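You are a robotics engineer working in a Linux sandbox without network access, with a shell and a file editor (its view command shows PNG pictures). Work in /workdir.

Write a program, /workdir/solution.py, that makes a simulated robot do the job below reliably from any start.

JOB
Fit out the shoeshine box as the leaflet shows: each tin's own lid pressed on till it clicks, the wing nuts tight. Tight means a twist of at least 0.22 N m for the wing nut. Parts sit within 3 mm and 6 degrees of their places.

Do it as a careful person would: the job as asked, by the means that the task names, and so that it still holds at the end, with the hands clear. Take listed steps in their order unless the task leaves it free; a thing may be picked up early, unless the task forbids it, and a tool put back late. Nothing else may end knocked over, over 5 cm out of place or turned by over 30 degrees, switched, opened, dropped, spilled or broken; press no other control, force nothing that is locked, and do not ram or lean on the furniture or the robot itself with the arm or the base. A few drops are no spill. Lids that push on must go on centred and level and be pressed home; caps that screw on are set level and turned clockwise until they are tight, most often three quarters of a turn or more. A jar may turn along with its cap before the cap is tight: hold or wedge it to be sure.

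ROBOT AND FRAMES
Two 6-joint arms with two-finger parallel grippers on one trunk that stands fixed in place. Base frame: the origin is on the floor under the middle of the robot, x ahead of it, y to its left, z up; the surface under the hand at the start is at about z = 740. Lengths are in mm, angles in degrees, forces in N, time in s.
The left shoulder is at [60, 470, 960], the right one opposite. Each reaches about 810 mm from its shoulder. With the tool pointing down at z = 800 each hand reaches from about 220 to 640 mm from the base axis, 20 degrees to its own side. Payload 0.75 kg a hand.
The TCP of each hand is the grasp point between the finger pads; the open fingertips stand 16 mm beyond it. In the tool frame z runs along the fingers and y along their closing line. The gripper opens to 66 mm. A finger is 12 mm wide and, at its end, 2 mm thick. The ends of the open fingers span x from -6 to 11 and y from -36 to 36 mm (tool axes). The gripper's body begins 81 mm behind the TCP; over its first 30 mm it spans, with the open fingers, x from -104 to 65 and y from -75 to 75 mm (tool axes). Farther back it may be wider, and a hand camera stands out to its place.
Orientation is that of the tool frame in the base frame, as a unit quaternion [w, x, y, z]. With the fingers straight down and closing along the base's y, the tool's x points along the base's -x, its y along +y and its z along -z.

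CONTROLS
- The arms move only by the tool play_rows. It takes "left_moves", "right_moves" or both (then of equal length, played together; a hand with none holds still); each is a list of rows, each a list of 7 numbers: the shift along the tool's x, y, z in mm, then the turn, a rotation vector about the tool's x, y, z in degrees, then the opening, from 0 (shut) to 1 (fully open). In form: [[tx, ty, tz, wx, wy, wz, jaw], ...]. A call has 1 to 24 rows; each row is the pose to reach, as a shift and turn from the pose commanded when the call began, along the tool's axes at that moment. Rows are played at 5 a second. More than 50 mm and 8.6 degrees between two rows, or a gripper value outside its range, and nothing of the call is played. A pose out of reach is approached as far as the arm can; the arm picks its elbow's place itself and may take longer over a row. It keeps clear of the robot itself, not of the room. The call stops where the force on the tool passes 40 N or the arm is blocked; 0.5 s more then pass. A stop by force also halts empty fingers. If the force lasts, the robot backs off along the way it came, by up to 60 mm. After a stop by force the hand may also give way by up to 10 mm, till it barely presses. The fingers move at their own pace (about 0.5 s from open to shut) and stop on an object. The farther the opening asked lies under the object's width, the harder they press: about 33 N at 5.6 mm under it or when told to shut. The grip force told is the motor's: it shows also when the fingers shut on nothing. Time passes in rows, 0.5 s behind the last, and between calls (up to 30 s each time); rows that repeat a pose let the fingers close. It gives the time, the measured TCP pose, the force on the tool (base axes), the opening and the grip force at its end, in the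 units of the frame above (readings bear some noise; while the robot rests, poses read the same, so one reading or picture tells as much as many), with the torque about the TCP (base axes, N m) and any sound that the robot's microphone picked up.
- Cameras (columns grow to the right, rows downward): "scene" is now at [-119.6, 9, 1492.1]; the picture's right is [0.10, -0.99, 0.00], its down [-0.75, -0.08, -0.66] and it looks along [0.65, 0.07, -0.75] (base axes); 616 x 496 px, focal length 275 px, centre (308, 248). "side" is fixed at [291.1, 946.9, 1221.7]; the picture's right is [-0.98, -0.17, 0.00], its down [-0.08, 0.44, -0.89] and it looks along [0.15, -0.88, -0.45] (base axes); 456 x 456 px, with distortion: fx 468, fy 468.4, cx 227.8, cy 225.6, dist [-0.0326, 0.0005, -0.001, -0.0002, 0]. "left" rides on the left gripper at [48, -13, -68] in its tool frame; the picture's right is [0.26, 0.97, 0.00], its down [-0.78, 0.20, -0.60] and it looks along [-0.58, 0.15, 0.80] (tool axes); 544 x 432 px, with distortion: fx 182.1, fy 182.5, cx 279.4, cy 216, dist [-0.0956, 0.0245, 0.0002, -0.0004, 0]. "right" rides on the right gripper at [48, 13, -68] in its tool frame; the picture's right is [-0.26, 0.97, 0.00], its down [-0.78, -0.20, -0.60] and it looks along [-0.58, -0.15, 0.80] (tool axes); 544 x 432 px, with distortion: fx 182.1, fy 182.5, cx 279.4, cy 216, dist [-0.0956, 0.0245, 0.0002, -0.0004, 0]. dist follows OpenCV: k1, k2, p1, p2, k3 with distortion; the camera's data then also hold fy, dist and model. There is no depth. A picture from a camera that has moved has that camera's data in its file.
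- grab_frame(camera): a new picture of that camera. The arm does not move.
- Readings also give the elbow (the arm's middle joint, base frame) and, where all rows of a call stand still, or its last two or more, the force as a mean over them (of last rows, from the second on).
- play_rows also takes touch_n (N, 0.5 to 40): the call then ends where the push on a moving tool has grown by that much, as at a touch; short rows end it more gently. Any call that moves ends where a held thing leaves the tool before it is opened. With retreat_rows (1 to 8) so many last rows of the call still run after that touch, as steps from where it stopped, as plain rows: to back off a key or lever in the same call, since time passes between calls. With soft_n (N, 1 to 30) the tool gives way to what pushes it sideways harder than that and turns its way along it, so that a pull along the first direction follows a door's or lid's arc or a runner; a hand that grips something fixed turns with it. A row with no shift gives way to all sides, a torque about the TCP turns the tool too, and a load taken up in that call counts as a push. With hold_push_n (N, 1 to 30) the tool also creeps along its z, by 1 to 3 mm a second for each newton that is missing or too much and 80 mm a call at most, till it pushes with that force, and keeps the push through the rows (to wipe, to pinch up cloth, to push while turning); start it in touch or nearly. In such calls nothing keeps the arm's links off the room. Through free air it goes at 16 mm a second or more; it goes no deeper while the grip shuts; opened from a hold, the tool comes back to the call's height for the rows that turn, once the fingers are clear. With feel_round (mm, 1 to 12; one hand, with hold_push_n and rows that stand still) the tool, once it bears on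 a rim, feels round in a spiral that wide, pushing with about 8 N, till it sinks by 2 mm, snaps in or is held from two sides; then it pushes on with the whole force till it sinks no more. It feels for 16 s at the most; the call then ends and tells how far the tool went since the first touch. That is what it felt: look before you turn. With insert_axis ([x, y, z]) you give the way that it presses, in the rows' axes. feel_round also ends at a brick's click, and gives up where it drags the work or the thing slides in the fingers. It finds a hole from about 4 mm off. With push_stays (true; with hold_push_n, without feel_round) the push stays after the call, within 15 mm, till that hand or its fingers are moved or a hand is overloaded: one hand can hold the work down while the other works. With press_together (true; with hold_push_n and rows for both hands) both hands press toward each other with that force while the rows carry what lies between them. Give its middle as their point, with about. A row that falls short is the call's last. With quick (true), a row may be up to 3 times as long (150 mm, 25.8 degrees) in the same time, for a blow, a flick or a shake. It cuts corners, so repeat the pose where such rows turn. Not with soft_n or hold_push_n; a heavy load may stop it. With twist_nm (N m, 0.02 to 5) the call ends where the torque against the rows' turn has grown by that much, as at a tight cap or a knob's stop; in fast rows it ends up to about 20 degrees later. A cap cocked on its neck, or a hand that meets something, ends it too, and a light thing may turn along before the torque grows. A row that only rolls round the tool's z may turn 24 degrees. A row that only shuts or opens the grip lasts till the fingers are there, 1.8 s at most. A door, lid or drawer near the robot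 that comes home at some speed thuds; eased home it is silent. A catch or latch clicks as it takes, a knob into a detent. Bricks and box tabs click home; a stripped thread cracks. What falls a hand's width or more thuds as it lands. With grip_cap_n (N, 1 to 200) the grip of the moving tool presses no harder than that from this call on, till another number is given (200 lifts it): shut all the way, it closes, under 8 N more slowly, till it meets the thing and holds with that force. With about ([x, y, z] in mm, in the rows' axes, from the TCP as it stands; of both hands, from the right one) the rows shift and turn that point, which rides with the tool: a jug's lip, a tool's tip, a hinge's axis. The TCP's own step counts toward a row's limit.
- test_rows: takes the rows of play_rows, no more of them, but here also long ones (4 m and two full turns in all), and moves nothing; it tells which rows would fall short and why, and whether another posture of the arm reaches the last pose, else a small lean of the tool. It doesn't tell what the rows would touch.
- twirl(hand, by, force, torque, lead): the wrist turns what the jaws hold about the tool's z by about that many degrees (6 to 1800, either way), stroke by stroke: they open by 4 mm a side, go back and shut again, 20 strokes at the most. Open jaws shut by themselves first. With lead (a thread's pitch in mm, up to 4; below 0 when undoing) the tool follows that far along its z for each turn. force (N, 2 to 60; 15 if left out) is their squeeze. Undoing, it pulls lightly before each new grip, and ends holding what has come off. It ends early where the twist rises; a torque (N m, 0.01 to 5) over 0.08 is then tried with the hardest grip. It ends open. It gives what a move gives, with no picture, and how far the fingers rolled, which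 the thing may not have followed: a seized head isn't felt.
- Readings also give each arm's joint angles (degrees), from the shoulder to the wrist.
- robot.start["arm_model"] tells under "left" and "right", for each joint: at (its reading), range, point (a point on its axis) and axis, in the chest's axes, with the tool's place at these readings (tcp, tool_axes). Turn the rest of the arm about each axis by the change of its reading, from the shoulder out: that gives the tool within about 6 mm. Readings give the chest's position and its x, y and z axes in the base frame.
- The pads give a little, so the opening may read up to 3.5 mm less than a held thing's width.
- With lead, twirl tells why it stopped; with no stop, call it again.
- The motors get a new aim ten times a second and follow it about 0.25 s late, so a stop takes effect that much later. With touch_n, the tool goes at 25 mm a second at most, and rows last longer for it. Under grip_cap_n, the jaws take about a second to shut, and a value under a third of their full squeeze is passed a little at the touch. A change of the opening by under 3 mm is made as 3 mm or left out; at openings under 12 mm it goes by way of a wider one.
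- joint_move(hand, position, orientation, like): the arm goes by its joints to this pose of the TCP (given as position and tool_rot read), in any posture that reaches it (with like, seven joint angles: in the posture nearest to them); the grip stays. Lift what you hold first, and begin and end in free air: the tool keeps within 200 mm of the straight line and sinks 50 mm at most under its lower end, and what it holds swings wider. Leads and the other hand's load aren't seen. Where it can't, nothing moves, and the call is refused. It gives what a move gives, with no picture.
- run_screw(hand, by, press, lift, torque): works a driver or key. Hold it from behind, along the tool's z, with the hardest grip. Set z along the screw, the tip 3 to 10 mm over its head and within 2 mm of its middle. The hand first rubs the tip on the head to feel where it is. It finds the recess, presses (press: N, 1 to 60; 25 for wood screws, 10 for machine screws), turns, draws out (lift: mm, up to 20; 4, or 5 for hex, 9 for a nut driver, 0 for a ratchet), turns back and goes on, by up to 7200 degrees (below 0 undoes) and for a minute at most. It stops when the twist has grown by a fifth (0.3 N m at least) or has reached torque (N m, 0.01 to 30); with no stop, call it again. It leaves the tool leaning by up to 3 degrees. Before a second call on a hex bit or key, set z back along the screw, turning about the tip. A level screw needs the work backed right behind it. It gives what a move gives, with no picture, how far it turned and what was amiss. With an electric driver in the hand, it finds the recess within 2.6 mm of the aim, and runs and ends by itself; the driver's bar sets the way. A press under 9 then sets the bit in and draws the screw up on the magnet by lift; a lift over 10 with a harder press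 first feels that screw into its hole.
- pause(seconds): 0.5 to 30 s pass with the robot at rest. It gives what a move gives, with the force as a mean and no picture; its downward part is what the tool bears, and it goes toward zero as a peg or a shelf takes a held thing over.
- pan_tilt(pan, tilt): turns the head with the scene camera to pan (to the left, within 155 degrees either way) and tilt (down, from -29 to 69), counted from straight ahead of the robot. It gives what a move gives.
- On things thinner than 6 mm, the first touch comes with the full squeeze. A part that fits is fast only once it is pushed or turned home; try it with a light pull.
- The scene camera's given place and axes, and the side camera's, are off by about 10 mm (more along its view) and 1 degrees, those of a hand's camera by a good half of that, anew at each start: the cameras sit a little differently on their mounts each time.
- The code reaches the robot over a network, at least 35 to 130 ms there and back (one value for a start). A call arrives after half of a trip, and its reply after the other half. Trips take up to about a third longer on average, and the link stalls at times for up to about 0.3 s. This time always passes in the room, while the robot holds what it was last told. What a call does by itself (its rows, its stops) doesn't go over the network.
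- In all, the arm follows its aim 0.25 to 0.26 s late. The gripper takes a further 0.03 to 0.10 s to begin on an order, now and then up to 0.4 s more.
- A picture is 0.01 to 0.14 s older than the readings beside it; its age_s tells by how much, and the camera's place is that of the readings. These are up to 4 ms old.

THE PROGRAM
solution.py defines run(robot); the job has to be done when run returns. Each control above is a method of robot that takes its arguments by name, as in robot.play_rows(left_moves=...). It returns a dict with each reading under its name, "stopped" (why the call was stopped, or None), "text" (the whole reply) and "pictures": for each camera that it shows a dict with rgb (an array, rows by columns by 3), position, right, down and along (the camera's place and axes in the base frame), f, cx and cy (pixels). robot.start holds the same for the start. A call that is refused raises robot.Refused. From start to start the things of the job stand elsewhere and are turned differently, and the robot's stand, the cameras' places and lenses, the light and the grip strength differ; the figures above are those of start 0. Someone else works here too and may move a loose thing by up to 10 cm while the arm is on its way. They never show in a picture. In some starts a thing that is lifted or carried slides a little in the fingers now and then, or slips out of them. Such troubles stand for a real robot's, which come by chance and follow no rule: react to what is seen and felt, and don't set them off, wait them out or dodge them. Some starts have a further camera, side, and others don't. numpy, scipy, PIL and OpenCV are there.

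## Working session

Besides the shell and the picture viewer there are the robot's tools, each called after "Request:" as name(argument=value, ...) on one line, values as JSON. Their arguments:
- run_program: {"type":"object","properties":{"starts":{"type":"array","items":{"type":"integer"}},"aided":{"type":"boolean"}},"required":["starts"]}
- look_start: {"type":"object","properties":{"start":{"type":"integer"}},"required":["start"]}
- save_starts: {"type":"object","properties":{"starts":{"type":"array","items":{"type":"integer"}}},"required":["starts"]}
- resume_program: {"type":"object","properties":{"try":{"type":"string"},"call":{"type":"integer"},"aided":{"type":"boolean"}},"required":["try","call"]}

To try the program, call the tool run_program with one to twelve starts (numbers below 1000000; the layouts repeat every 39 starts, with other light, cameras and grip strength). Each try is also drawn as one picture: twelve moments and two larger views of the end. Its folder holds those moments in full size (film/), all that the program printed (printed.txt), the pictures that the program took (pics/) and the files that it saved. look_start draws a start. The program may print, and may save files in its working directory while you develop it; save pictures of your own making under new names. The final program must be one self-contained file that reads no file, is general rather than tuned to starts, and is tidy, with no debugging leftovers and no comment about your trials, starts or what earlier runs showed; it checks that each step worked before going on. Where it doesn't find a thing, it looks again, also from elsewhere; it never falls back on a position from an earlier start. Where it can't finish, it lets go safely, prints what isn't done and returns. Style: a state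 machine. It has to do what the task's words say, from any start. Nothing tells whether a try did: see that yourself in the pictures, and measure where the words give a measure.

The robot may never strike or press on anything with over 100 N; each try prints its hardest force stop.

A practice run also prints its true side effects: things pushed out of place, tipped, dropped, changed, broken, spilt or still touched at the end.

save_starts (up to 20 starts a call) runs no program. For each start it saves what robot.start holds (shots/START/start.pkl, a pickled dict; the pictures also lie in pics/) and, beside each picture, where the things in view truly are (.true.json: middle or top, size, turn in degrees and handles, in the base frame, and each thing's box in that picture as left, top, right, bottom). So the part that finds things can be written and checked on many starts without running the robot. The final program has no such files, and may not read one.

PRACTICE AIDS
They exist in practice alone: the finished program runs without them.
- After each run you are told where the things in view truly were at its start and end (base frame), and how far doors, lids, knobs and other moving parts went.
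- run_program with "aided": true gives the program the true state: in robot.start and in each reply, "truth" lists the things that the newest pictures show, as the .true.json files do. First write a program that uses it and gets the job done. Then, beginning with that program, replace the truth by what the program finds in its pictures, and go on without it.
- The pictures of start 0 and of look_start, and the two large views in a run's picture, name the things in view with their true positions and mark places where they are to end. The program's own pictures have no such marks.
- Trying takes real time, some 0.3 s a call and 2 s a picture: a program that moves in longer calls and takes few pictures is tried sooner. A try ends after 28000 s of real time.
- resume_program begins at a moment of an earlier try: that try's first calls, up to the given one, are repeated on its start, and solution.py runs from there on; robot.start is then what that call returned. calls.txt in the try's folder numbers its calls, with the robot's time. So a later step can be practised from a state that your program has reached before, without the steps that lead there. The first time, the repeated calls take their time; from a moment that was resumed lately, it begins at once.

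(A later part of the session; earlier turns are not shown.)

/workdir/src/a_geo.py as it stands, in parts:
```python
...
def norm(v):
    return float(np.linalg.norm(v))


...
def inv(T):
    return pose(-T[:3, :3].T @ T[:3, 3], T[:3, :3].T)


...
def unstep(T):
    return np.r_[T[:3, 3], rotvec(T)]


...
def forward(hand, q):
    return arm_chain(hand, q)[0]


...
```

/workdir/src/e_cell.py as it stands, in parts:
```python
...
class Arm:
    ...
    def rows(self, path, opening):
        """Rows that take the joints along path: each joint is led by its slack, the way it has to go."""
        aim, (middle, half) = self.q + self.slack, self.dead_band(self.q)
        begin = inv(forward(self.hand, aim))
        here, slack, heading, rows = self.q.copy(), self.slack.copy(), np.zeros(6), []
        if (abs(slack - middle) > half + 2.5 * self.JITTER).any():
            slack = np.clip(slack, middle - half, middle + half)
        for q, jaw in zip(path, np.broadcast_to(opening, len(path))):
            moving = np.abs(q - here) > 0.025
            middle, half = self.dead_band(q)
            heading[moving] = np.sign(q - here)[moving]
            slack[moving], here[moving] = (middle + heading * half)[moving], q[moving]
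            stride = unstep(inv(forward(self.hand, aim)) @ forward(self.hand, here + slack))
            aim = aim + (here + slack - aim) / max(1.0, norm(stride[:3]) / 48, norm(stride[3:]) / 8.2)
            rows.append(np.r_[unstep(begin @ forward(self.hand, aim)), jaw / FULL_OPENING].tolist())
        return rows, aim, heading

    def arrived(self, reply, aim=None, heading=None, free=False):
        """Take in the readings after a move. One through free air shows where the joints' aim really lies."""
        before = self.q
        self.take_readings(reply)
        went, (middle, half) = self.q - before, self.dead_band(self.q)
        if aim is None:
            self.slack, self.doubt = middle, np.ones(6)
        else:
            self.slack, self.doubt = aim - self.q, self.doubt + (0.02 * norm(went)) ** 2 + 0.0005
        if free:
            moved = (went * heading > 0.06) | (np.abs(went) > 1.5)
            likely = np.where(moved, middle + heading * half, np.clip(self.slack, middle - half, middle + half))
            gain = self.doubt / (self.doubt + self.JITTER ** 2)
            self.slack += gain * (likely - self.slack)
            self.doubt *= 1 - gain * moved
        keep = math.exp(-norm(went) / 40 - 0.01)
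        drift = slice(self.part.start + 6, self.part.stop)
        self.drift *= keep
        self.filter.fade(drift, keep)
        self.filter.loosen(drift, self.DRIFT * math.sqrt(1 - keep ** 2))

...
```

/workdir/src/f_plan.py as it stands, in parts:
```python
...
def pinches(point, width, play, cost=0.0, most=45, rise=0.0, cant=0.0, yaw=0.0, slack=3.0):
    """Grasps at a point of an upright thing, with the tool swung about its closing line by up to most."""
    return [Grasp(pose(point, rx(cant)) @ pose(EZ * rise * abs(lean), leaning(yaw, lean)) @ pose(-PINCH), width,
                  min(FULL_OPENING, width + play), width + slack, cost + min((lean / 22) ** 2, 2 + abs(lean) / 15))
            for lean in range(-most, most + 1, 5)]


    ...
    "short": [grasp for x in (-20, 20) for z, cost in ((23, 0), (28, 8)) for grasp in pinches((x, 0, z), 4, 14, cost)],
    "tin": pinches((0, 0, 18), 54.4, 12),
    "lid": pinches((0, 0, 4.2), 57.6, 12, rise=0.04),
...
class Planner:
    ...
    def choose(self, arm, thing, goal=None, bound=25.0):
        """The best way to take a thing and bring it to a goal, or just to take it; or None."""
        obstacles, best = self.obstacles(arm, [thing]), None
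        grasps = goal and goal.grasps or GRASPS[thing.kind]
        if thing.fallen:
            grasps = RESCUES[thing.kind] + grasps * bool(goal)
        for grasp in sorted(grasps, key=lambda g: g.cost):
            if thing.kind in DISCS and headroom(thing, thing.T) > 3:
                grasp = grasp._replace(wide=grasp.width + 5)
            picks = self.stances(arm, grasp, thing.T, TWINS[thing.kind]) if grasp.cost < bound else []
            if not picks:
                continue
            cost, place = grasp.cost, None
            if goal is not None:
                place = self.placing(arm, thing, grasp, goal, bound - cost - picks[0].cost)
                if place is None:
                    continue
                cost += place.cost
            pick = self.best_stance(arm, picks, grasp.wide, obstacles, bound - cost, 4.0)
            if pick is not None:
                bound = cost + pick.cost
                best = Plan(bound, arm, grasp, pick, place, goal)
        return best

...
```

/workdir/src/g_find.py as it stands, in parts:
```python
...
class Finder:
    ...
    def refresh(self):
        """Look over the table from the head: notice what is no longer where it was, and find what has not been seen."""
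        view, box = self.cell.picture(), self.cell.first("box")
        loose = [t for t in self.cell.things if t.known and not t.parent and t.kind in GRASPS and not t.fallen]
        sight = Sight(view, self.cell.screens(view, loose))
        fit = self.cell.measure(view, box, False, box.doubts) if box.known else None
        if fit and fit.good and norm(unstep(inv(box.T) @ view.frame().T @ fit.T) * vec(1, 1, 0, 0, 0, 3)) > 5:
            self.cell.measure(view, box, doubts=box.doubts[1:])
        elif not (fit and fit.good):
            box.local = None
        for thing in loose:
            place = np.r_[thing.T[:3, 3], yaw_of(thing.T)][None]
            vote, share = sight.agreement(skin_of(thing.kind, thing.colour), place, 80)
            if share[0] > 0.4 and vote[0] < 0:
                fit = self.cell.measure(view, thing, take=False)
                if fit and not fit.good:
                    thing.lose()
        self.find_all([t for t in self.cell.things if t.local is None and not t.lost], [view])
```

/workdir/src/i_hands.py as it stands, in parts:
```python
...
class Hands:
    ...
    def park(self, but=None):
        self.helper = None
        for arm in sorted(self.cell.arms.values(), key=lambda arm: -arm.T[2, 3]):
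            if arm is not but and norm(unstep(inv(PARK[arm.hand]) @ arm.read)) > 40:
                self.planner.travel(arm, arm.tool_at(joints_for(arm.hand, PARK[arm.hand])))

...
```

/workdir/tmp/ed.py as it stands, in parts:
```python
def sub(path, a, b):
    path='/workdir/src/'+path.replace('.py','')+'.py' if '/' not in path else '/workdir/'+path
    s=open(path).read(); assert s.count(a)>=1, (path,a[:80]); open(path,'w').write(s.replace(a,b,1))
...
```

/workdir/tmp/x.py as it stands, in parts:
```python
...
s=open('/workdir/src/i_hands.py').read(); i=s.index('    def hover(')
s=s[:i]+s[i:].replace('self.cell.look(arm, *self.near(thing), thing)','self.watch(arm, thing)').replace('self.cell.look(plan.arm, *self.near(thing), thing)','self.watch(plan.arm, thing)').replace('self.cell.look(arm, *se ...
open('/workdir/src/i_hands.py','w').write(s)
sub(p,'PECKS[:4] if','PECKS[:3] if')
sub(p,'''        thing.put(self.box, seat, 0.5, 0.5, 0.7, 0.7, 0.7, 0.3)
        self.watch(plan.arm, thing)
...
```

```bash
cd /workdir && cat src/d_shapes.py; cat exp/dbg.py exp/full.py; cat src/z_dev.py; cat rs.sh
```

```text
# ---------------------------------------------------------------- the things and the gripper (mm)

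TABLE_Z, TABLE_HALF = 740.0, vec(360, 625)
DECK_Z, POCKET_Z, WALL_Z, GABLE_Z, STUD_Z = 12.0, 5.0, 43.7, 121.7, 149.6
STUD_X, ROW_Y, POCKET_X, CROSS_X, DAUBER_X = 148.0, 39.0, 95.0, 47.0, 21.0
PEG_LENGTH, BAR_HEIGHT, LID_SEAT = 12.0, 16.0, 14.0
DIVIDERS, DISCS = ("long", "short"), ("tin", "lid")
ROUND_KINDS = DISCS + ("bottle", "dauber")


def box_shape():
    """Origin under its middle, x along it, the tins' row and the label toward -y."""
    s = Shape()
    x_out, x_in, y_out, y_in, y_top, y_foot = 153.0, 143.15, 85.8, 76.1, 25.7, 75.8
    s.outline([(-x_out, -y_out, 0), (x_out, -y_out, 0), (x_out, y_out, 0), (-x_out, y_out, 0)])
    s.outline([(-x_in, -y_in, DECK_Z), (x_in, -y_in, DECK_Z), (x_in, y_in, DECK_Z), (-x_in, y_in, DECK_Z)])
    s.solid(corners((-x_in, x_in), (-y_in, y_in), (0, POCKET_Z - 0.5)))
    for a in (-1, 1):
        s.solid(corners((-x_out, x_out), (a * y_out, a * y_in), (0, WALL_Z)))
        s.line((-x_out, a * y_out, WALL_Z), (x_out, a * y_out, WALL_Z))
        s.line((-x_in, a * y_in, WALL_Z), (x_in, a * y_in, WALL_Z))
        faces = (a * x_out, a * x_in)
        s.solid(np.vstack([corners(faces, (-y_foot, y_foot), (0, WALL_Z)), corners(faces, (-y_top, y_top), [GABLE_Z])]))
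        s.outline(corners(faces, (-y_top, y_top), [GABLE_Z])[[0, 1, 3, 2]])
        s.cone(2.9, GABLE_Z, 2.9, STUD_Z, (a * STUD_X, 0))
        s.ring(2.9, STUD_Z, (a * STUD_X, 0))
        s.well(19.9, DECK_Z, POCKET_Z, (a * POCKET_X, ROW_Y))
        s.well(6.0, DECK_Z, POCKET_Z, (a * DAUBER_X, ROW_Y))
        for b in (-1, 1):
            s.line((a * x_out, b * y_out, 0), (a * x_out, b * y_out, WALL_Z))
            s.line((a * x_in, b * y_in, DECK_Z), (a * x_in, b * y_in, WALL_Z))
            s.line((a * x_out, b * y_out, WALL_Z), (a * x_out, b * y_foot, WALL_Z))
            s.block((a * x_in, a * (x_in - 9)), (b * 2.5, b * 8.5), (DECK_Z, WALL_Z), foot=0)
            for x in faces:
                s.line((x, b * y_foot, WALL_Z), (x, b * y_top, GABLE_Z))
            for c in (-1, 1):
                s.block(a * CROSS_X + c * vec(2.5, 8.5), (b * y_in, b * (y_in - 6)), (DECK_Z, WALL_Z), foot=0)
    for x in (-POCKET_X, 0, POCKET_X):
        s.well(28.3, DECK_Z, POCKET_Z, (x, -ROW_Y))
    return s.done()


def divider_shape(half, notches, notches_up):
    s = Shape()
    whole, notched = (0, 36) if notches_up else (36, 0)
    cuts = [-half] + [x + side for x in notches for side in (-2.5, 2.5)] + [half]
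    s.solid(corners((-half, half), (-2, 2), (whole, 18)))
    for xs in zip(cuts[::2], cuts[1::2]):
        s.solid(corners(xs, (-2, 2), (18, notched)))
    for y in (-2.05, 2.05):
        s.line((-half, y, whole), (half, y, whole))
        for a, b in zip(cuts[::2], cuts[1::2]):
            s.line((a + 2, y, notched), (b - 2, y, notched))
        for x in (-half, half):
            s.line((x, y, 0), (x, y, 36))
        for x in cuts[1:-1]:
            s.line((x, y, 18), (x, y, 18 + (notched - 18) * 0.85), spacing=5)
        for x in notches:
            s.line((x - 2.5, y, 18), (x + 2.5, y, 18))
    for x in (-half, half):
        s.line((x, -2, 36), (x, 2, 36), 2)
    return s.done()


def tin_shape():
    s = Shape()
    s.cone(27.65, 0, 27.65, 13.6)
    s.cone(26.8, 13.6, 26.8, 21.2)
    for radius, z, weight in ((27.2, 0, 1), (27.65, 13.6, 0.5), (26.8, 21.2, 0.8)):
        s.ring(radius, z, weight=weight)
    s.well(26.0, 22, 19, weight=0.8)
    return s.done()


def lid_shape():
    s = Shape()
    s.cone(28.7, 0, 28.7, 9.2)
    s.cone(28.7, 9.2, 27.6, 10.2, weight=0)
    for radius, z, weight in ((29.1, 0, 1), (28.7, 9.2, 0.5), (27.6, 10.2, 0.5)):
        s.ring(radius, z, weight=weight)
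    s.ring(24.8, 10.4, weight=2, drawn=True)
    return s.done()


def bottle_shape():
    s = Shape()
    s.cone(19.3, 0, 19.3, 56)
    s.cone(19.3, 56, 13, 64.7, weight=0)
    s.cone(13.55, 64.7, 13.55, 85)
    s.cone(13.55, 85, 12.1, 88, weight=0)
    for z in (0, 10.3, 15.2, 45.7, 50.6):
        s.ring(19.3 if z else 19, z, weight=0.4)
    s.ring(13.55, 64.7)
    s.ring(12.1, 88)
    return s.done()


def dauber_shape():
    s = Shape()
    s.cone(5.3, 0, 5.7, 57.8)
    s.cone(10.6, 57.8, 10.6, 68)
    s.cone(10.55, 68, 12.35, 84)
    for radius, z, weight in ((5.4, 0, 1), (10.6, 57.8, 0.5), (10.55, 68, 1), (12.35, 84, 1)):
        s.ring(radius, z, weight=weight)
    return s.done()


def nut_shape():
    s = Shape()
    s.cone(8.8, 0, 7.15, 11)
    s.ring(8.8, 0)
    s.ring(7.15, 11)
    s.ring(3.2, 11, weight=2)
    wing = [(8.4, 0.6), (14.2, 6.0), (18.0, 15.0), (15.1, 19.4), (9.6, 19.0), (6.5, 11.0)]
    for a in (-1, 1):
        s.solid([(a * x, y, z) for x, z in wing for y in (-1.56, 1.56)])
        for y in (-1.56, 1.56):
            for (x0, z0), (x1, z1) in zip(wing, wing[1:]):
                s.line((a * x0, y, z0), (a * x1, y, z1), spacing=3)
    return s.done(5)


def plank_shape(half_length, half_width, height, holes):
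    s = Shape()
    s.block((-half_length, half_length), (-half_width, half_width), (0, height))
    for x, radius in holes:
        s.ring(radius, height, (x, 0), 2)
    return s.done()


def rounded(half_length, half_width, radius, z):
    rim = circle(radius, z, count=16) @ rz(11.25).T
    return rim + np.sign(rim) * vec(half_length - radius, half_width - radius, 0)


def pad_shape():
    """Origin at the height of its pegs' ends."""
    s = Shape()
    s.solid(np.vstack([rounded(75, 28, 13, PEG_LENGTH), rounded(75, 28, 13, 21)]))
    s.solid(np.vstack([rounded(74, 27.3, 12, 21), rounded(74, 27.3, 12, 24.5)]))
    s.outline(rounded(75, 28, 13, PEG_LENGTH))
    s.outline(rounded(74, 27.3, 12, 24.5))
    for x in (-45, 45):
        s.cone(3.5, 0, 3.5, PEG_LENGTH, (x, 0))
    return s.done()


def rack_shape():
    s = Shape()
    s.block((-75, 75), (-61.7, 61.7), (0, 6), sides=0)
    for xs in ((-60, -40), (40, 60)):
        for ys in ((-61.7, -45), (-39, -3), (3, 39), (45, 61.7)):
            s.block(xs, ys, (6, 18), foot=0.5)
    return s.done()


def table_shape():
    """The edges of its top, and the room beside and behind it, which the arms keep out of."""
    s = Shape()
    top = corners((-TABLE_HALF[0], TABLE_HALF[0]), (-TABLE_HALF[1], TABLE_HALF[1]), [0])
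    s.outline(top[[0, 1, 3, 2]], spacing=30)
    s.line(top[0] - 30 * EZ, top[1] - 30 * EZ, spacing=30)
    s.solid(np.vstack([top - 25 * EZ, top - 30 * EZ]))
    for side in (-1, 1):
        s.solid(corners((-600, 500), side * (TABLE_HALF[1] + vec(70, 200)), (0, 700)))
    s.solid(corners((TABLE_HALF[0], 500), (-700, 700), (0, 700)))
    return s.done(400)


def leaflet_shape():
    """Origin under the middle of its lower edge; it leans back along x."""
    s = Shape()
    sheet = at(pose((0, 0, 4), ry(30)), corners((0, 3), (-210, 210), (0, 297)))
    s.solid(sheet)
    s.outline(sheet[[0, 1, 3, 2]], spacing=20)
    return s.done(20)


def finger_edges(opening):
    """The fingers' edges and screw holes in the tool frame, to find the hand camera's place on its mount."""
    s = Shape()
    for side in (-1, 1):
        def on(x, z, out=0.0):
            return vec(x, side * (opening / 2 + 0.1 * (16 - z) + out), z)
        for a, b in ((on(-2.5, 16.1), on(7.4, 16.1)), (on(-2.5, 16.1), on(-26.2, -49.6)),
                     (on(1.26, -1.45), on(-18.25, -55.5)), (on(1.26, -1.45), on(9.5, -43.1)),
                     (on(-18.25, -55.5), on(10.4, -55.6)), (on(7.4, 16.1, 2.0), on(16.8, -31.6, 18.5))):
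            s.line(a, b, spacing=4)
        s.line(on(7.4, 16.1), on(18.4, -39.3), 0.5, 4)
        for x in (-12.8, -0.8, 11.2):
            for c, d, _ in circle(1.0, 0, count=8):
                s.rows.append(np.r_[on(x + c, -61.9) + EZ * d, -0.4 * d, 0, 0.4 * c, 1, 0])
        s.solid([on(-2.3, 16.1, 0.1), on(7.2, 16.1, 0.1), on(7.2, 16.1, 0.5), on(18.1, -39.3, 0.1),
                 on(16.3, -31.6, 17.5), on(15.4, -39.3, 0.1)])
        for profile, inner in ((((18.4, -39.6), (26.4, -47.6), (26.4, -54.6), (20.4, -59.6), (16.4, -51.6)), 0.2),
                               (((19.4, -57.6), (19.4, -81.6), (-16.6, -81.6), (-16.6, -57.6)), 1.5)):
            s.solid([on(x, z, out) for x, z in profile for out in (inner, 21)])
    return s.done()


@functools.lru_cache(maxsize=None)
def fingers_shape(opening):
    s = Shape()
    for side in (-1, 1):
        def level(xs, inner, outer, *zs):
            return corners(xs, side * (opening / 2 + vec(inner, outer)), zs)
        waist = level((-21.3, 17.8), 5.2, 24.8, -36)
        s.solid(np.vstack([level((-2.5, 7.4), 0, 2, 16), waist]))
        s.solid(np.vstack([waist, level((-26.5, 26.5), 6, 25.5, -48, -56), level((-19, 21), 7, 25, -80)]))
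    return s.done(6)


def hand_shape():
    """The gripper without its fingers: rail, cameras and wrist."""
    s = Shape()
    s.solid(corners((-35, 27), (-75, 75), (-108, -79)))
    s.solid(corners((-104, -30), (-25, 25), (-130, -81)))
    s.solid(corners((33, 64), (-25, 25), (-88, -59)))
    s.solid(np.vstack([circle(48, -100, count=8), circle(48, -235, count=8)]))
    return s.done(14)


def trunk_shape():
    s = Shape()
    s.solid(corners((-200, 176), (-602, 602), (700, 833)))
    return s.done(60)


def link_shape(length, radius):
    s = Shape()
    s.solid(np.vstack([circle(radius, -radius, count=8), circle(radius, length + radius / 2, count=8)]))
    return s.done(25)


HAND_SHAPE, FOREARM_SHAPE, UPPER_ARM_SHAPE = hand_shape(), link_shape(FOREARM, 40), link_shape(UPPER_ARM, 50)
DECK_SHAPE = plank_shape(143, 76, DECK_Z - 0.5, [])
TRUNK_SHAPE = trunk_shape()
SHAPES = {
    "table": table_shape(),
    "leaflet": leaflet_shape(),
    "box": box_shape(),
    "long": divider_shape(141, (-CROSS_X, CROSS_X), True),
    "short": divider_shape(75, (0,), False),
    "tin": tin_shape(),
    "lid": lid_shape(),
    "bottle": bottle_shape(),
    "dauber": dauber_shape(),
    "bar": plank_shape(166, 27, BAR_HEIGHT, ((-STUD_X, 3.5), (-45, 4), (45, 4), (STUD_X, 3.5))),
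    "nut": nut_shape(),
    "pad": pad_shape(),
    "rack": rack_shape(),
    "rest": plank_shape(140.5, 36.4, 20, ()),
}
def fs(f): return '-' if f is None else '%.2f/%.0f%s'%(f.score,f.amount,'W' if f.doubt[0]>1 else '')
def f1(v): return '('+' '.join('%.1f'%x for x in v)+')'
JOB=[None]
def true_of(job,thing):
    """truth of the thing: relative to box when in it"""
    R=job.cell.robot; c=at(thing.T,thing.shape.middle)
    ts=[t for t in R.last_truth if kind_of(t['name'])==thing.kind and (thing.colour is None or thing.colour in t['name'])]
    if not ts: return ''
    t=min(ts,key=lambda t:norm(vec(*t['centre'])-c)); b=[t for t in R.last_truth if 'box' in t['name']]
    if b and thing.parent is not None: return 'true in box %s tilt %s'%(f1(at(inv(tpose(b[0])),vec(*t['centre'][:2],t['foot_top_z'][0]))),t['tilt'])
    return 'true %s yaw %s tilt %s'%(t['centre'],t['yaw'],t['tilt'])
_advance=Job.advance
def _adv(self):
    JOB[0]=self; s=self.state; t=time.process_time()
    if s.name in('PLAN','INSERT','VERIFY','MOVE_BOX','RECOVER'): keep(self)
    n=BASE[0]+len(LOG)-1; r=_advance(self); x=''
    if s.name=='PLAN' and r.name=='APPROACH':
        p=self.leg; x='%s at %s -> %s %s cost %.1f lean %.0f drop %s'%(self.thing.name,f1(self.thing.T[:3,3]),p.goal and ('box' if p.goal.parent else f1(p.goal.T[:3,3])),p.arm.hand,p.cost,180-tilt_of(p.grasp.tool),p.place and p.place.drop)
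    if r.name=='MOVE_BOX': x='%s %.0f -> %s %.0f pull %d'%(f1(self.box.T[:2,3]),yaw_of(self.box.T),f1(self.haul.goal[:2,3]),yaw_of(self.haul.goal),len(self.haul.pull))
    if s.name=='MOVE_BOX' and self.box.known: x='%s %.1f %s'%(f1(self.box.T[:2,3]),yaw_of(self.box.T),true_of(self,self.box))
    if s.name in('SURVEY','LOOK_OVER','SEARCH'): x='missing %s'%[t.name for t in self.things if not t.known]*any(not t.known for t in self.things)
    if s.name in('VERIFY','SET_DOWN','SCREW','SLIDE') and self.thing.known: x='%s %s'%(f1(self.misfit(self.task)) if self.task.thing and self.task.thing.known else f1(self.thing.T[:3,3]),true_of(self,self.thing))
    note('== [%d-%d] t%.0f cpu%.0f %s -> %s %s'%(n,BASE[0]+len(LOG)-1,self.cell.robot.clock,time.process_time()-t,s.name,r.name,x))
    return r
Job.advance=_adv
_m2=Cell.measure
FITS=[]
def _m3(self,view,thing,*a,**k):
    f=_m2(self,view,thing,*a,**k); FITS.append((thing,f)); return f
Cell.measure=_m3
_look=Cell.look
def _lk(self,arm,*things):
    if not things: return _look(self,arm)
    del FITS[:]; before=things[-1].local; r=_look(self,arm,*things); th=things[-1]; j=JOB[0]; x=''
    if j and th.parent and j.leg and th is j.thing and j.leg.goal and j.leg.goal.parent:
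        o=inv(j.leg.goal.T)@th.T
        if norm(o[:2,3])<20: x='seat %s tilt %.1f'%(f1(o[:3,3]),tilt_of(o))
    say('  look',arm.hand[0] if arm else 'h',' '.join(t.kind+' '+fs(f) for t,f in FITS),'d',f1(unstep(inv(before)@th.local)),x,'w%.1f'%arm.width if arm else '')
    return r
Cell.look=_lk
_ver=Hands.verify
def _vf(self,th,b):
    del RATES[:]
    try: _ver(self,th,b)
    finally: say('  verify',th.kind,' '.join('%.2f'%r for r in RATES),'d',th.known and f1(unstep(inv(b)@th.local)))
RATES=[]
_rate=Finder.rate
def _rt(self,*a):
    r=_rate(self,*a); RATES.append(r[0]); return r
Finder.rate=_rt
Hands.verify=_vf
_find_all=Finder.find_all
def _fa(self,things,views,near=None):
    miss=[t for t in things if not t.known]; _find_all(self,things,views,near)
    if miss and JOB[0] and JOB[0].state.name!='SURVEY': say('  refind',[(t.name,t.known and f1(t.T[:2,3])) for t in miss])
Finder.find_all=_fa
_tighten=Hands.tighten
def _tg(self,arm,idle):
    t0,q0=arm.twist,arm.q[5]; r=_tighten(self,arm,idle); say('  tighten idle %.2f from %.2f to %.2f in %.0f deg'%(idle,t0,arm.twist,arm.q[5]-q0),r); return r
Hands.tighten=_tg
def upgrade(job):
    job.finder.ghosts=getattr(job.finder,'ghosts',[])
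    job.cell.sounds=getattr(job.cell,'sounds',[])
    job.hands.helper=getattr(job.hands,'helper',None)
    job.searches=getattr(job,'searches',0)
    job.handed=getattr(job,'handed',False)
    for a in job.cell.arms.values(): a.grasp=getattr(a,'grasp',job.leg.grasp if job.leg else None)
    for t in job.cell.things: t.last=getattr(t,'last',None)
    for t in job.tasks:
        for k,v in dict(seat=t.goal.local,nudges=0,presses=0,first_sound=0).items():
            if not hasattr(t,k): setattr(t,k,v)
    return job
_locate=Finder.locate
def _lc(self,thing,views,*a):
    t=time.process_time(); r=_locate(self,thing,views,*a); R=self.cell.robot
    ts=[(q['centre'],q['tilt']) for q in R.last_truth if kind_of(q['name'])==thing.kind and (thing.colour is None or thing.colour in q['name'])]
    say('  locate',thing.name,len(views),'merit %.2f'%r[0],r[1] is not None and '%s tilt %.0f yaw %.0f'%(f1(at(r[1],thing.shape.middle)),tilt_of(r[1]),math.degrees(math.atan2(r[1][1,2],r[1][0,2]))),r[2],'cpu %.0f'%(time.process_time()-t),'true',ts); return r
Finder.locate=_lc
def _wrap(name):
    f=getattr(Job,name)
    def g(self):
        try: return f(self)
        except Trouble: raise
        except Exception: traceback.print_exc(file=sys.stdout); note(traceback.format_exc()); raise
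    setattr(Job,name,g)
for _s in State:
    if _s.name!='DONE': _wrap(_s.name.lower())
def main(robot): Job(robot).run()


# ================================================================ DEV ONLY
import pickle, time, traceback, os, glob, sys
LOG = []
np.set_printoptions(precision=2, suppress=True, linewidth=200)
def _strip(o):
    o = dict(o)
    if 'pictures' in o: o['pictures'] = {k: {a: b for a, b in v.items() if a != 'rgb'} for k, v in o['pictures'].items() if k != 'side'}
    return o
class Rec:
    def __init__(s, r):
        s._r = r; s.start = dict(r.start); s.Refused = r.Refused; LOG.append(('start', {}, _strip(r.start))); s.seen = {}; s.last_truth = []; s.clock = 0; s.note(r.start)
    def note(s, o):
        if o.get('truth'): s.last_truth = o['truth']
        if 'clock' in o: s.clock = o['clock']
    def __getattr__(s, n):
        f = getattr(s._r, n)
        def g(**k):
            o = f(**k); LOG.append((n, k, _strip(o))); s.note(o)
            extra = [l for l in o['text'].split('\n') if l and not l.startswith(('clock', 'left_', 'right_', 'chest', 'head pan', 'left joints allow', 'right joints allow', 'taken', 'stops so far'))]
            if o.get('stopped') or extra: say('   !!', n, o.get('stopped'), extra)
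            return o
        return g
BASE = [0]
TRACE = []
def note(*a):
    if not TRACE: TRACE.append(open('trace.txt', 'w'))
    _print(*a, file=TRACE[0], flush=True)
_print = print
def print(*a, **k):
    _print('[%d]' % (BASE[0] + len(LOG) - 1), *a, **k); note('>>>', *a)
def say(*a): note('[%d]' % (BASE[0] + len(LOG) - 1), *a)
class _P(pickle.Pickler):
    def persistent_id(s, o):
        if o is Shove or o is Stance or o is Plan or o is Haul or o is Landing: return 'class ' + o.__name__
        if isinstance(o, State): return 'state ' + o.name
        if isinstance(o, Rec): return 'robot'
        if isinstance(o, type) and globals().get(o.__name__) is o and o.__module__ == __name__: return 'class ' + o.__name__
        if isinstance(o, Shape):
            for k, v in SHAPES.items():
                if v is o: return 'shape ' + k
class _U(pickle.Unpickler):
    def persistent_load(s, i):
        return s.robot if i == 'robot' else State[i[6:]] if i.startswith('state') else globals()[i[6:]] if i.startswith('class') else SHAPES[i[6:]]
def keep(state, label=''):
    n = BASE[0] + len(LOG) - 1
    with open('ck_%04d.pkl' % n, 'wb') as f: _P(f).dump(state)
    if label: say('checkpoint', label)
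def restore(robot, tryname, n):
    BASE[0] = n
    u = _U(open('/workdir/runs/%s/ck_%04d.pkl' % (tryname, n), 'rb')); u.robot = robot
    return u.load()
def run(robot):
    t = time.time(); c = time.process_time()
    try: main(Rec(robot))
    except BaseException: traceback.print_exc(file=sys.stdout)
    finally:
        print('calls', len(LOG), 'real %.0f cpu %.0f' % (time.time() - t, time.process_time() - c))
        pickle.dump(LOG, open('log.pkl', 'wb')); pickle.dump((BASE[0], ITEMS), open('items.pkl', 'wb'))
def kind_of(n):
    for w in ('box', 'long', 'short', 'lid', 'tin', 'bottle', 'dauber', 'bar', 'pad', 'nut'):
        if w in n: return w
def tpose(t): return flat(t['centre'][0], t['centre'][1], t['foot_top_z'][0], t['yaw'])
ITEMS = []
_measure = Cell.measure
def _logged(self, view, thing, *a, **k):
    fr = thing.frame().seen_from(view.frame())
    item = dict(call=view.call, name=thing.name, kind=thing.kind, T0=fr.T, spread=self.filter.spread(fr), cam=view.frame().T, held=isinstance(thing.parent, Arm),
                arm=view.arm and (view.arm.width, inv(view.frame().T) @ view.arm.T), others=[(t.kind, inv(view.frame().T) @ t.T) for t in self.things if t.known and t is not thing])
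    f = _measure(self, view, thing, *a, **k)
    item.update(T=f and f.T, score=f and f.score); ITEMS.append(item)
    return f
Cell.measure = _logged
_picture = Cell.picture
def _numbered(self, *a, **k):
    v = _picture(self, *a, **k); v.call = BASE[0] + len(LOG) - 1; return v
Cell.picture = _numbered
#!/bin/bash
# rs.sh TRY CALL "stop-expression" [extra files]
echo "RS=('$1',$2); STOP=lambda job: ${3:-False}" > exp/_rs.py
./build.sh "exp/dbg.py exp/_rs.py exp/rs.py $4"
```

```bash
cd /workdir && sed -n 1,150p src/b_vision.py
```

```text
# ---------------------------------------------------------------- pictures and edge models


class View:
    """One picture with its lens and the camera's place as it was read."""

    def __init__(self, picture):
        self.rgb = np.asarray(picture["rgb"], np.float32)
        self.height, self.width = self.rgb.shape[:2]
        self.focal = vec(picture["f"], picture.get("fy", picture["f"]))
        self.centre = vec(picture["cx"], picture["cy"]) + PIXEL_ORIGIN
        self.dist = np.asarray(picture.get("dist", np.zeros(5)), float)
        axes = np.column_stack([picture["right"], picture["down"], picture["along"]])
        self.read = pose(picture["position"], Rotation.from_matrix(axes).as_matrix())
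        self.tone = cv2.GaussianBlur(self.rgb / 255, (0, 0), 0.6)

    def project(self, points):
        """Pixels of points given in the camera's frame."""
        points = np.asarray(points, float)
        depth = np.maximum(points[..., 2], 1e-3)
        x, y = np.clip(points[..., 0] / depth, -4, 4), np.clip(points[..., 1] / depth, -4, 4)
        k1, k2, p1, p2, k3 = self.dist
        r2 = x * x + y * y
        radial = 1 + r2 * (k1 + r2 * (k2 + r2 * k3))
        u = x * radial + 2 * p1 * x * y + p2 * (r2 + 2 * x * x)
        v = y * radial + p1 * (r2 + 2 * y * y) + 2 * p2 * x * y
        return np.stack([u, v], -1) * self.focal + self.centre

    def rays(self, pixels):
        """Directions, in the camera's frame, that pixels look along."""
        pixels = np.asarray(pixels, float)
        xy = (pixels - self.centre) / self.focal
        for _ in range(25):
            ray = np.concatenate([xy, np.ones_like(xy[..., :1])], -1)
            xy = xy + 0.6 * (pixels - self.project(ray)) / self.focal
        return np.concatenate([xy, np.ones_like(xy[..., :1])], -1)

    def inside(self, pixels, margin=2.0):
        u, v = pixels[..., 0], pixels[..., 1]
        return (u > margin) & (v > margin) & (u < self.width - 1 - margin) & (v < self.height - 1 - margin)

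    @staticmethod
    def sample(image, pixels):
        pixels = np.asarray(pixels, np.float32)
        grid = pixels.reshape(-1, pixels.shape[-2], 2)
        out = cv2.remap(image, grid[..., 0], grid[..., 1], cv2.INTER_LINEAR, borderMode=cv2.BORDER_REPLICATE)
        return out.reshape(pixels.shape[:-1] + image.shape[2:])


PIXEL_ORIGIN = -0.5


def circle(radius, z, centre=(0, 0), count=16):
    a = np.arange(count) * 2 * math.pi / count
    return np.column_stack([centre[0] + radius * np.cos(a), centre[1] + radius * np.sin(a), np.full(count, z)])


def corners(xs, ys, zs):
    return np.array([[x, y, z] for x in xs for y in ys for z in zs], float)


def hull_planes(points):
    planes = ConvexHull(points).equations
    return planes[np.unique(np.round(planes, 3) + 0.0, axis=0, return_index=True)[1]]


def hull_probes(points, spacing):
    """Points along the edges of a convex solid."""
    hull = ConvexHull(points)
    edges = np.unique(np.sort(hull.simplices[:, [0, 1, 1, 2, 2, 0]].reshape(-1, 2), axis=1), axis=0)
    return np.vstack([np.linspace(points[a], points[b], 2 + int(norm(points[a] - points[b]) / spacing))
                      for a, b in edges])


class Shape:
    """A rigid thing: short pieces of its edges, and convex solids that hide what lies behind."""

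    def __init__(self):
        self.rows, self.cones, self.solids, self.wells = [], [], [], []

    def line(self, a, b, weight=1.0, spacing=7.0):
        a, b = np.asarray(a, float), np.asarray(b, float)
        count = max(1, round(norm(b - a) / spacing))
        for k in range(count):
            self.rows.append(np.r_[a + (b - a) * (k + 0.5) / count, (b - a) * 0.4 / count, weight, 0])

    def outline(self, points, weight=1.0, spacing=7.0):
        for a, b in zip(points, np.roll(points, -1, axis=0)):
            self.line(a, b, weight, spacing)

    def ring(self, radius, z, centre=(0, 0), weight=1.0, drawn=False):
        """A round edge, or a thin line if it is drawn."""
        count = int(np.clip(round(radius * 1.3), 12, 36))
        for p in circle(radius, z, centre, count):
            tangent = vec(centre[1] - p[1], p[0] - centre[0], 0) * 0.7 * math.pi / count
            self.rows.append(np.r_[p, tangent, weight, drawn])

    def well(self, radius, top, bottom, centre=(0, 0), weight=1.0):
        """A round hole: its rim, and the edge of its floor as far as the rim shows it."""
        self.ring(radius, top, centre, weight)
        first = len(self.rows)
        self.ring(radius, bottom, centre, weight)
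        self.wells.append((first, len(self.rows), vec(*centre), radius, top))

    def solid(self, points):
        self.solids.append(np.asarray(points, float))

    def cone(self, r0, z0, r1, z1, centre=(0, 0), weight=1.0):
        self.solid(np.vstack([circle(r0, z0, centre), circle(r1, z1, centre)]))
        if weight:
            self.cones.append((vec(*centre), r0, z0, r1, z1, weight))

    def block(self, xs, ys, zs, top=1.0, sides=1.0, foot=1.0, spacing=7.0):
        self.solid(corners(xs, ys, zs))
        rim = [(xs[0], ys[0]), (xs[1], ys[0]), (xs[1], ys[1]), (xs[0], ys[1])]
        for z, weight in ((zs[1], top), (zs[0], foot)):
            if weight:
                self.outline([(x, y, z) for x, y in rim], weight, spacing)
        for x, y in rim if sides else []:
            self.line((x, y, zs[0]), (x, y, zs[1]), sides, spacing)

    def done(self, spacing=8.0):
        self.rows = np.array(self.rows).reshape(-1, 8)
        planes = [hull_planes(s) for s in self.solids]
        self.starts = np.cumsum([0] + [len(p) for p in planes[:-1]])
        self.planes = np.vstack(planes)
        self.points = np.vstack(self.solids)
        self.probes = np.vstack([hull_probes(s, spacing) for s in self.solids])
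        self.probes = self.probes[np.unique(np.rint(self.probes * 2.5 / spacing), axis=0, return_index=True)[1]]
        self.low, self.high = self.points.min(0), self.points.max(0)
        self.middle, self.radius = (self.low + self.high) / 2, norm(self.high - self.low) / 2
        return self

    def distance(self, points, enough):
        """The least distance of points (in the shape's frame) from its solids, up to enough."""
        points = points[((points > self.low - enough) & (points < self.high + enough)).all(1)]
        if not len(points):
            return enough
        over = np.maximum.reduceat(points @ self.planes[:, :3].T + self.planes[:, 3], self.starts, 1)
        return min(enough, float(over.min()))

    def hides(self, eye, points, grow=-0.25):
        """Which points lie behind or in this shape, seen from eye (both in its frame)."""
        near = (self.planes[:, :3] @ eye + self.planes[:, 3] - grow).astype(np.float32)
        far = (points @ self.planes[:, :3].T + self.planes[:, 3] - grow).astype(np.float32)
        cross = near / np.where(np.abs(near - far) < 1e-6, 1e-6, near - far)
        enter = np.where(near > 0, np.where(far > 0, 2, cross), 0)
        leave = np.where((near <= 0) & (far > 0), cross, 1)
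        return (np.maximum.reduceat(enter, self.starts, 1) < np.minimum.reduceat(leave, self.starts, 1)).any(1)
```

```bash
cd /workdir && cp -r src src_bak16
cat > tmp/e1.py <<'E'
from tmp.ed import *
sub('f_plan','"tin": pinches((0, 0, 18), 54.4, 12),','"tin": pinches((0, 0, 18), 53.6, 13, slack=3.8),')
sub('f_plan','grasp = grasp._replace(wide=grasp.width + 5)','grasp = grasp._replace(wide=grasp.loose + 2)')
sub('i_hands','if arm is not but and norm(unstep','if arm is not but and not arm.held and norm(unstep')
sub('g_find','''        elif not (fit and fit.good):
            box.local = None''','''        elif fit and not fit.good and fit.amount > 40:
            box.local = None''')
sub('b_vision','''        self.probes = self.probes[np.unique(np.rint(self.probes * 2.5 / spacing), axis=0, return_index=True)[1]]
''','''        self.probes = self.probes[np.unique(np.rint(self.probes * 2.5 / spacing), axis=0, return_index=True)[1]]
        self.probes = np.vstack([self.probes] + [s.mean(0) for s in self.solids])
''')
sub('e_cell','''            stride = unstep(inv(forward(self.hand, aim)) @ forward(self.hand, here + slack))
            aim = aim + (here + slack - aim) / max(1.0, norm(stride[:3]) / 48, norm(stride[3:]) / 8.2)
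''','''            aim = self.toward(aim, here + slack)
''')
sub('e_cell','''    def arrived(self, reply''','''    def toward(self, aim, goal):
        """The joints' aim moved on toward goal, as far as one row may take it."""
        while True:
            stride = unstep(inv(forward(self.hand, aim)) @ forward(self.hand, goal))
            if norm(stride[:3]) < 48 and norm(stride[3:]) < 8.2:
                return goal
            goal = aim + 0.9 * (goal - aim)

    def arrived(self, reply''')
E
./py tmp/e1.py; cat tmp/ed.py; grep -n "row 1 steps" -B12 -A3 runs/053_start240/trace.txt | cut -c1-200 | head -60; sed -n 150,175p src/b_vision.py
```

```text
def sub(path, a, b):
    path='/workdir/src/'+path.replace('.py','')+'.py' if '/' not in path else '/workdir/'+path
    s=open(path).read(); assert s.count(a)>=1, (path,a[:80]); open(path,'w').write(s.replace(a,b,1))
def cut(path, a, b, new):
    """replace from the start of a up to (not including) b"""
    path='/workdir/src/'+path.replace('.py','')+'.py' if '/' not in path else '/workdir/'+path
    s=open(path).read(); i=s.index(a); j=s.index(b,i+1) if b else len(s); open(path,'w').write(s[:i]+new+s[j:])
344-  File "solution.py", line 1305, in follow
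345-    return self.cell.play({self: (path, self.opening if opening is None else opening)}, free, **options)
346-           ~~~~~~~~~~~~~~^^^^^^^^^^^^^^^^^^^^^^^^^^^^^^^^^^^^^^^^^^^^^^^^^^^^^^^^^^^^^^^^^^^^^^^^^^^^^^^
347-  File "solution.py", line 1406, in play
348-    reply = self.robot.play_rows(**{arm.hand + "_moves": plan[0] for arm, plan in plans.items()}, **options)
349-  File "solution.py", line 3243, in g
350-    o = f(**k); LOG.append((n, k, _strip(o))); s.note(o)
353-           ~~~~~~~~~~~~^^
356:Refused: row 1 steps farther than a row can; nothing moved
357-
358:>>> TRACE: row 1 steps farther than a row can; nothing moved
359-== [627-638] t1495 cpu66 TRACE -> RECOVER 
360-== [638-638] t1495 cpu0 RECOVER -> LOOK_OVER 
361-[640]   refind [('neutral lid', False)]
        return (np.maximum.reduceat(enter, self.starts, 1) < np.minimum.reduceat(leave, self.starts, 1)).any(1)

    def depths(self, eye, rays, grow):
        """How far each ray from eye runs till it meets this shape, in its own lengths."""
        slope = (rays @ self.planes[:, :3].T).astype(np.float32)
        cross = (grow - self.planes[:, :3] @ eye - self.planes[:, 3]).astype(np.float32) / (slope + 1e-9)
        enter = np.maximum.reduceat(np.where(slope < 0, cross, 0), self.starts, 1)
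        leave = np.minimum.reduceat(np.where(slope < 0, np.inf, cross), self.starts, 1)
        return np.where(enter < leave, enter, np.inf).min(1)

    def pieces(self, eye):
        """Edge pieces (middle, half length, weight, drawn) seen from eye, and whether the shape itself shows them."""
        rows = [self.rows]
        for centre, r0, z0, r1, z1, weight in self.cones:
            off = eye[:2] - centre
            at_eye = r0 + (r1 - r0) * (eye[2] - z0) / (z1 - z0)
            spread = math.acos(np.clip(at_eye / max(norm(off), 1e-6), -1, 1))
            count = max(1, round(abs(z1 - z0) / 5))
            share = (np.arange(count)[:, None] + 0.5) / count
            for side in (-1, 1):
                a = math.atan2(off[1], off[0]) + side * spread
                low, high = (np.r_[centre + r * vec(math.cos(a), math.sin(a)), z] for r, z in ((r0, z0), (r1, z1)))
                shown = weight * (abs(at_eye) < 0.9 * norm(off))
                rest = np.tile(np.r_[(high - low) * 0.4 / count, shown, 0], (count, 1))
                rows.append(np.hstack([low + (high - low) * share, rest]))
        rows = np.vstack(rows)
```

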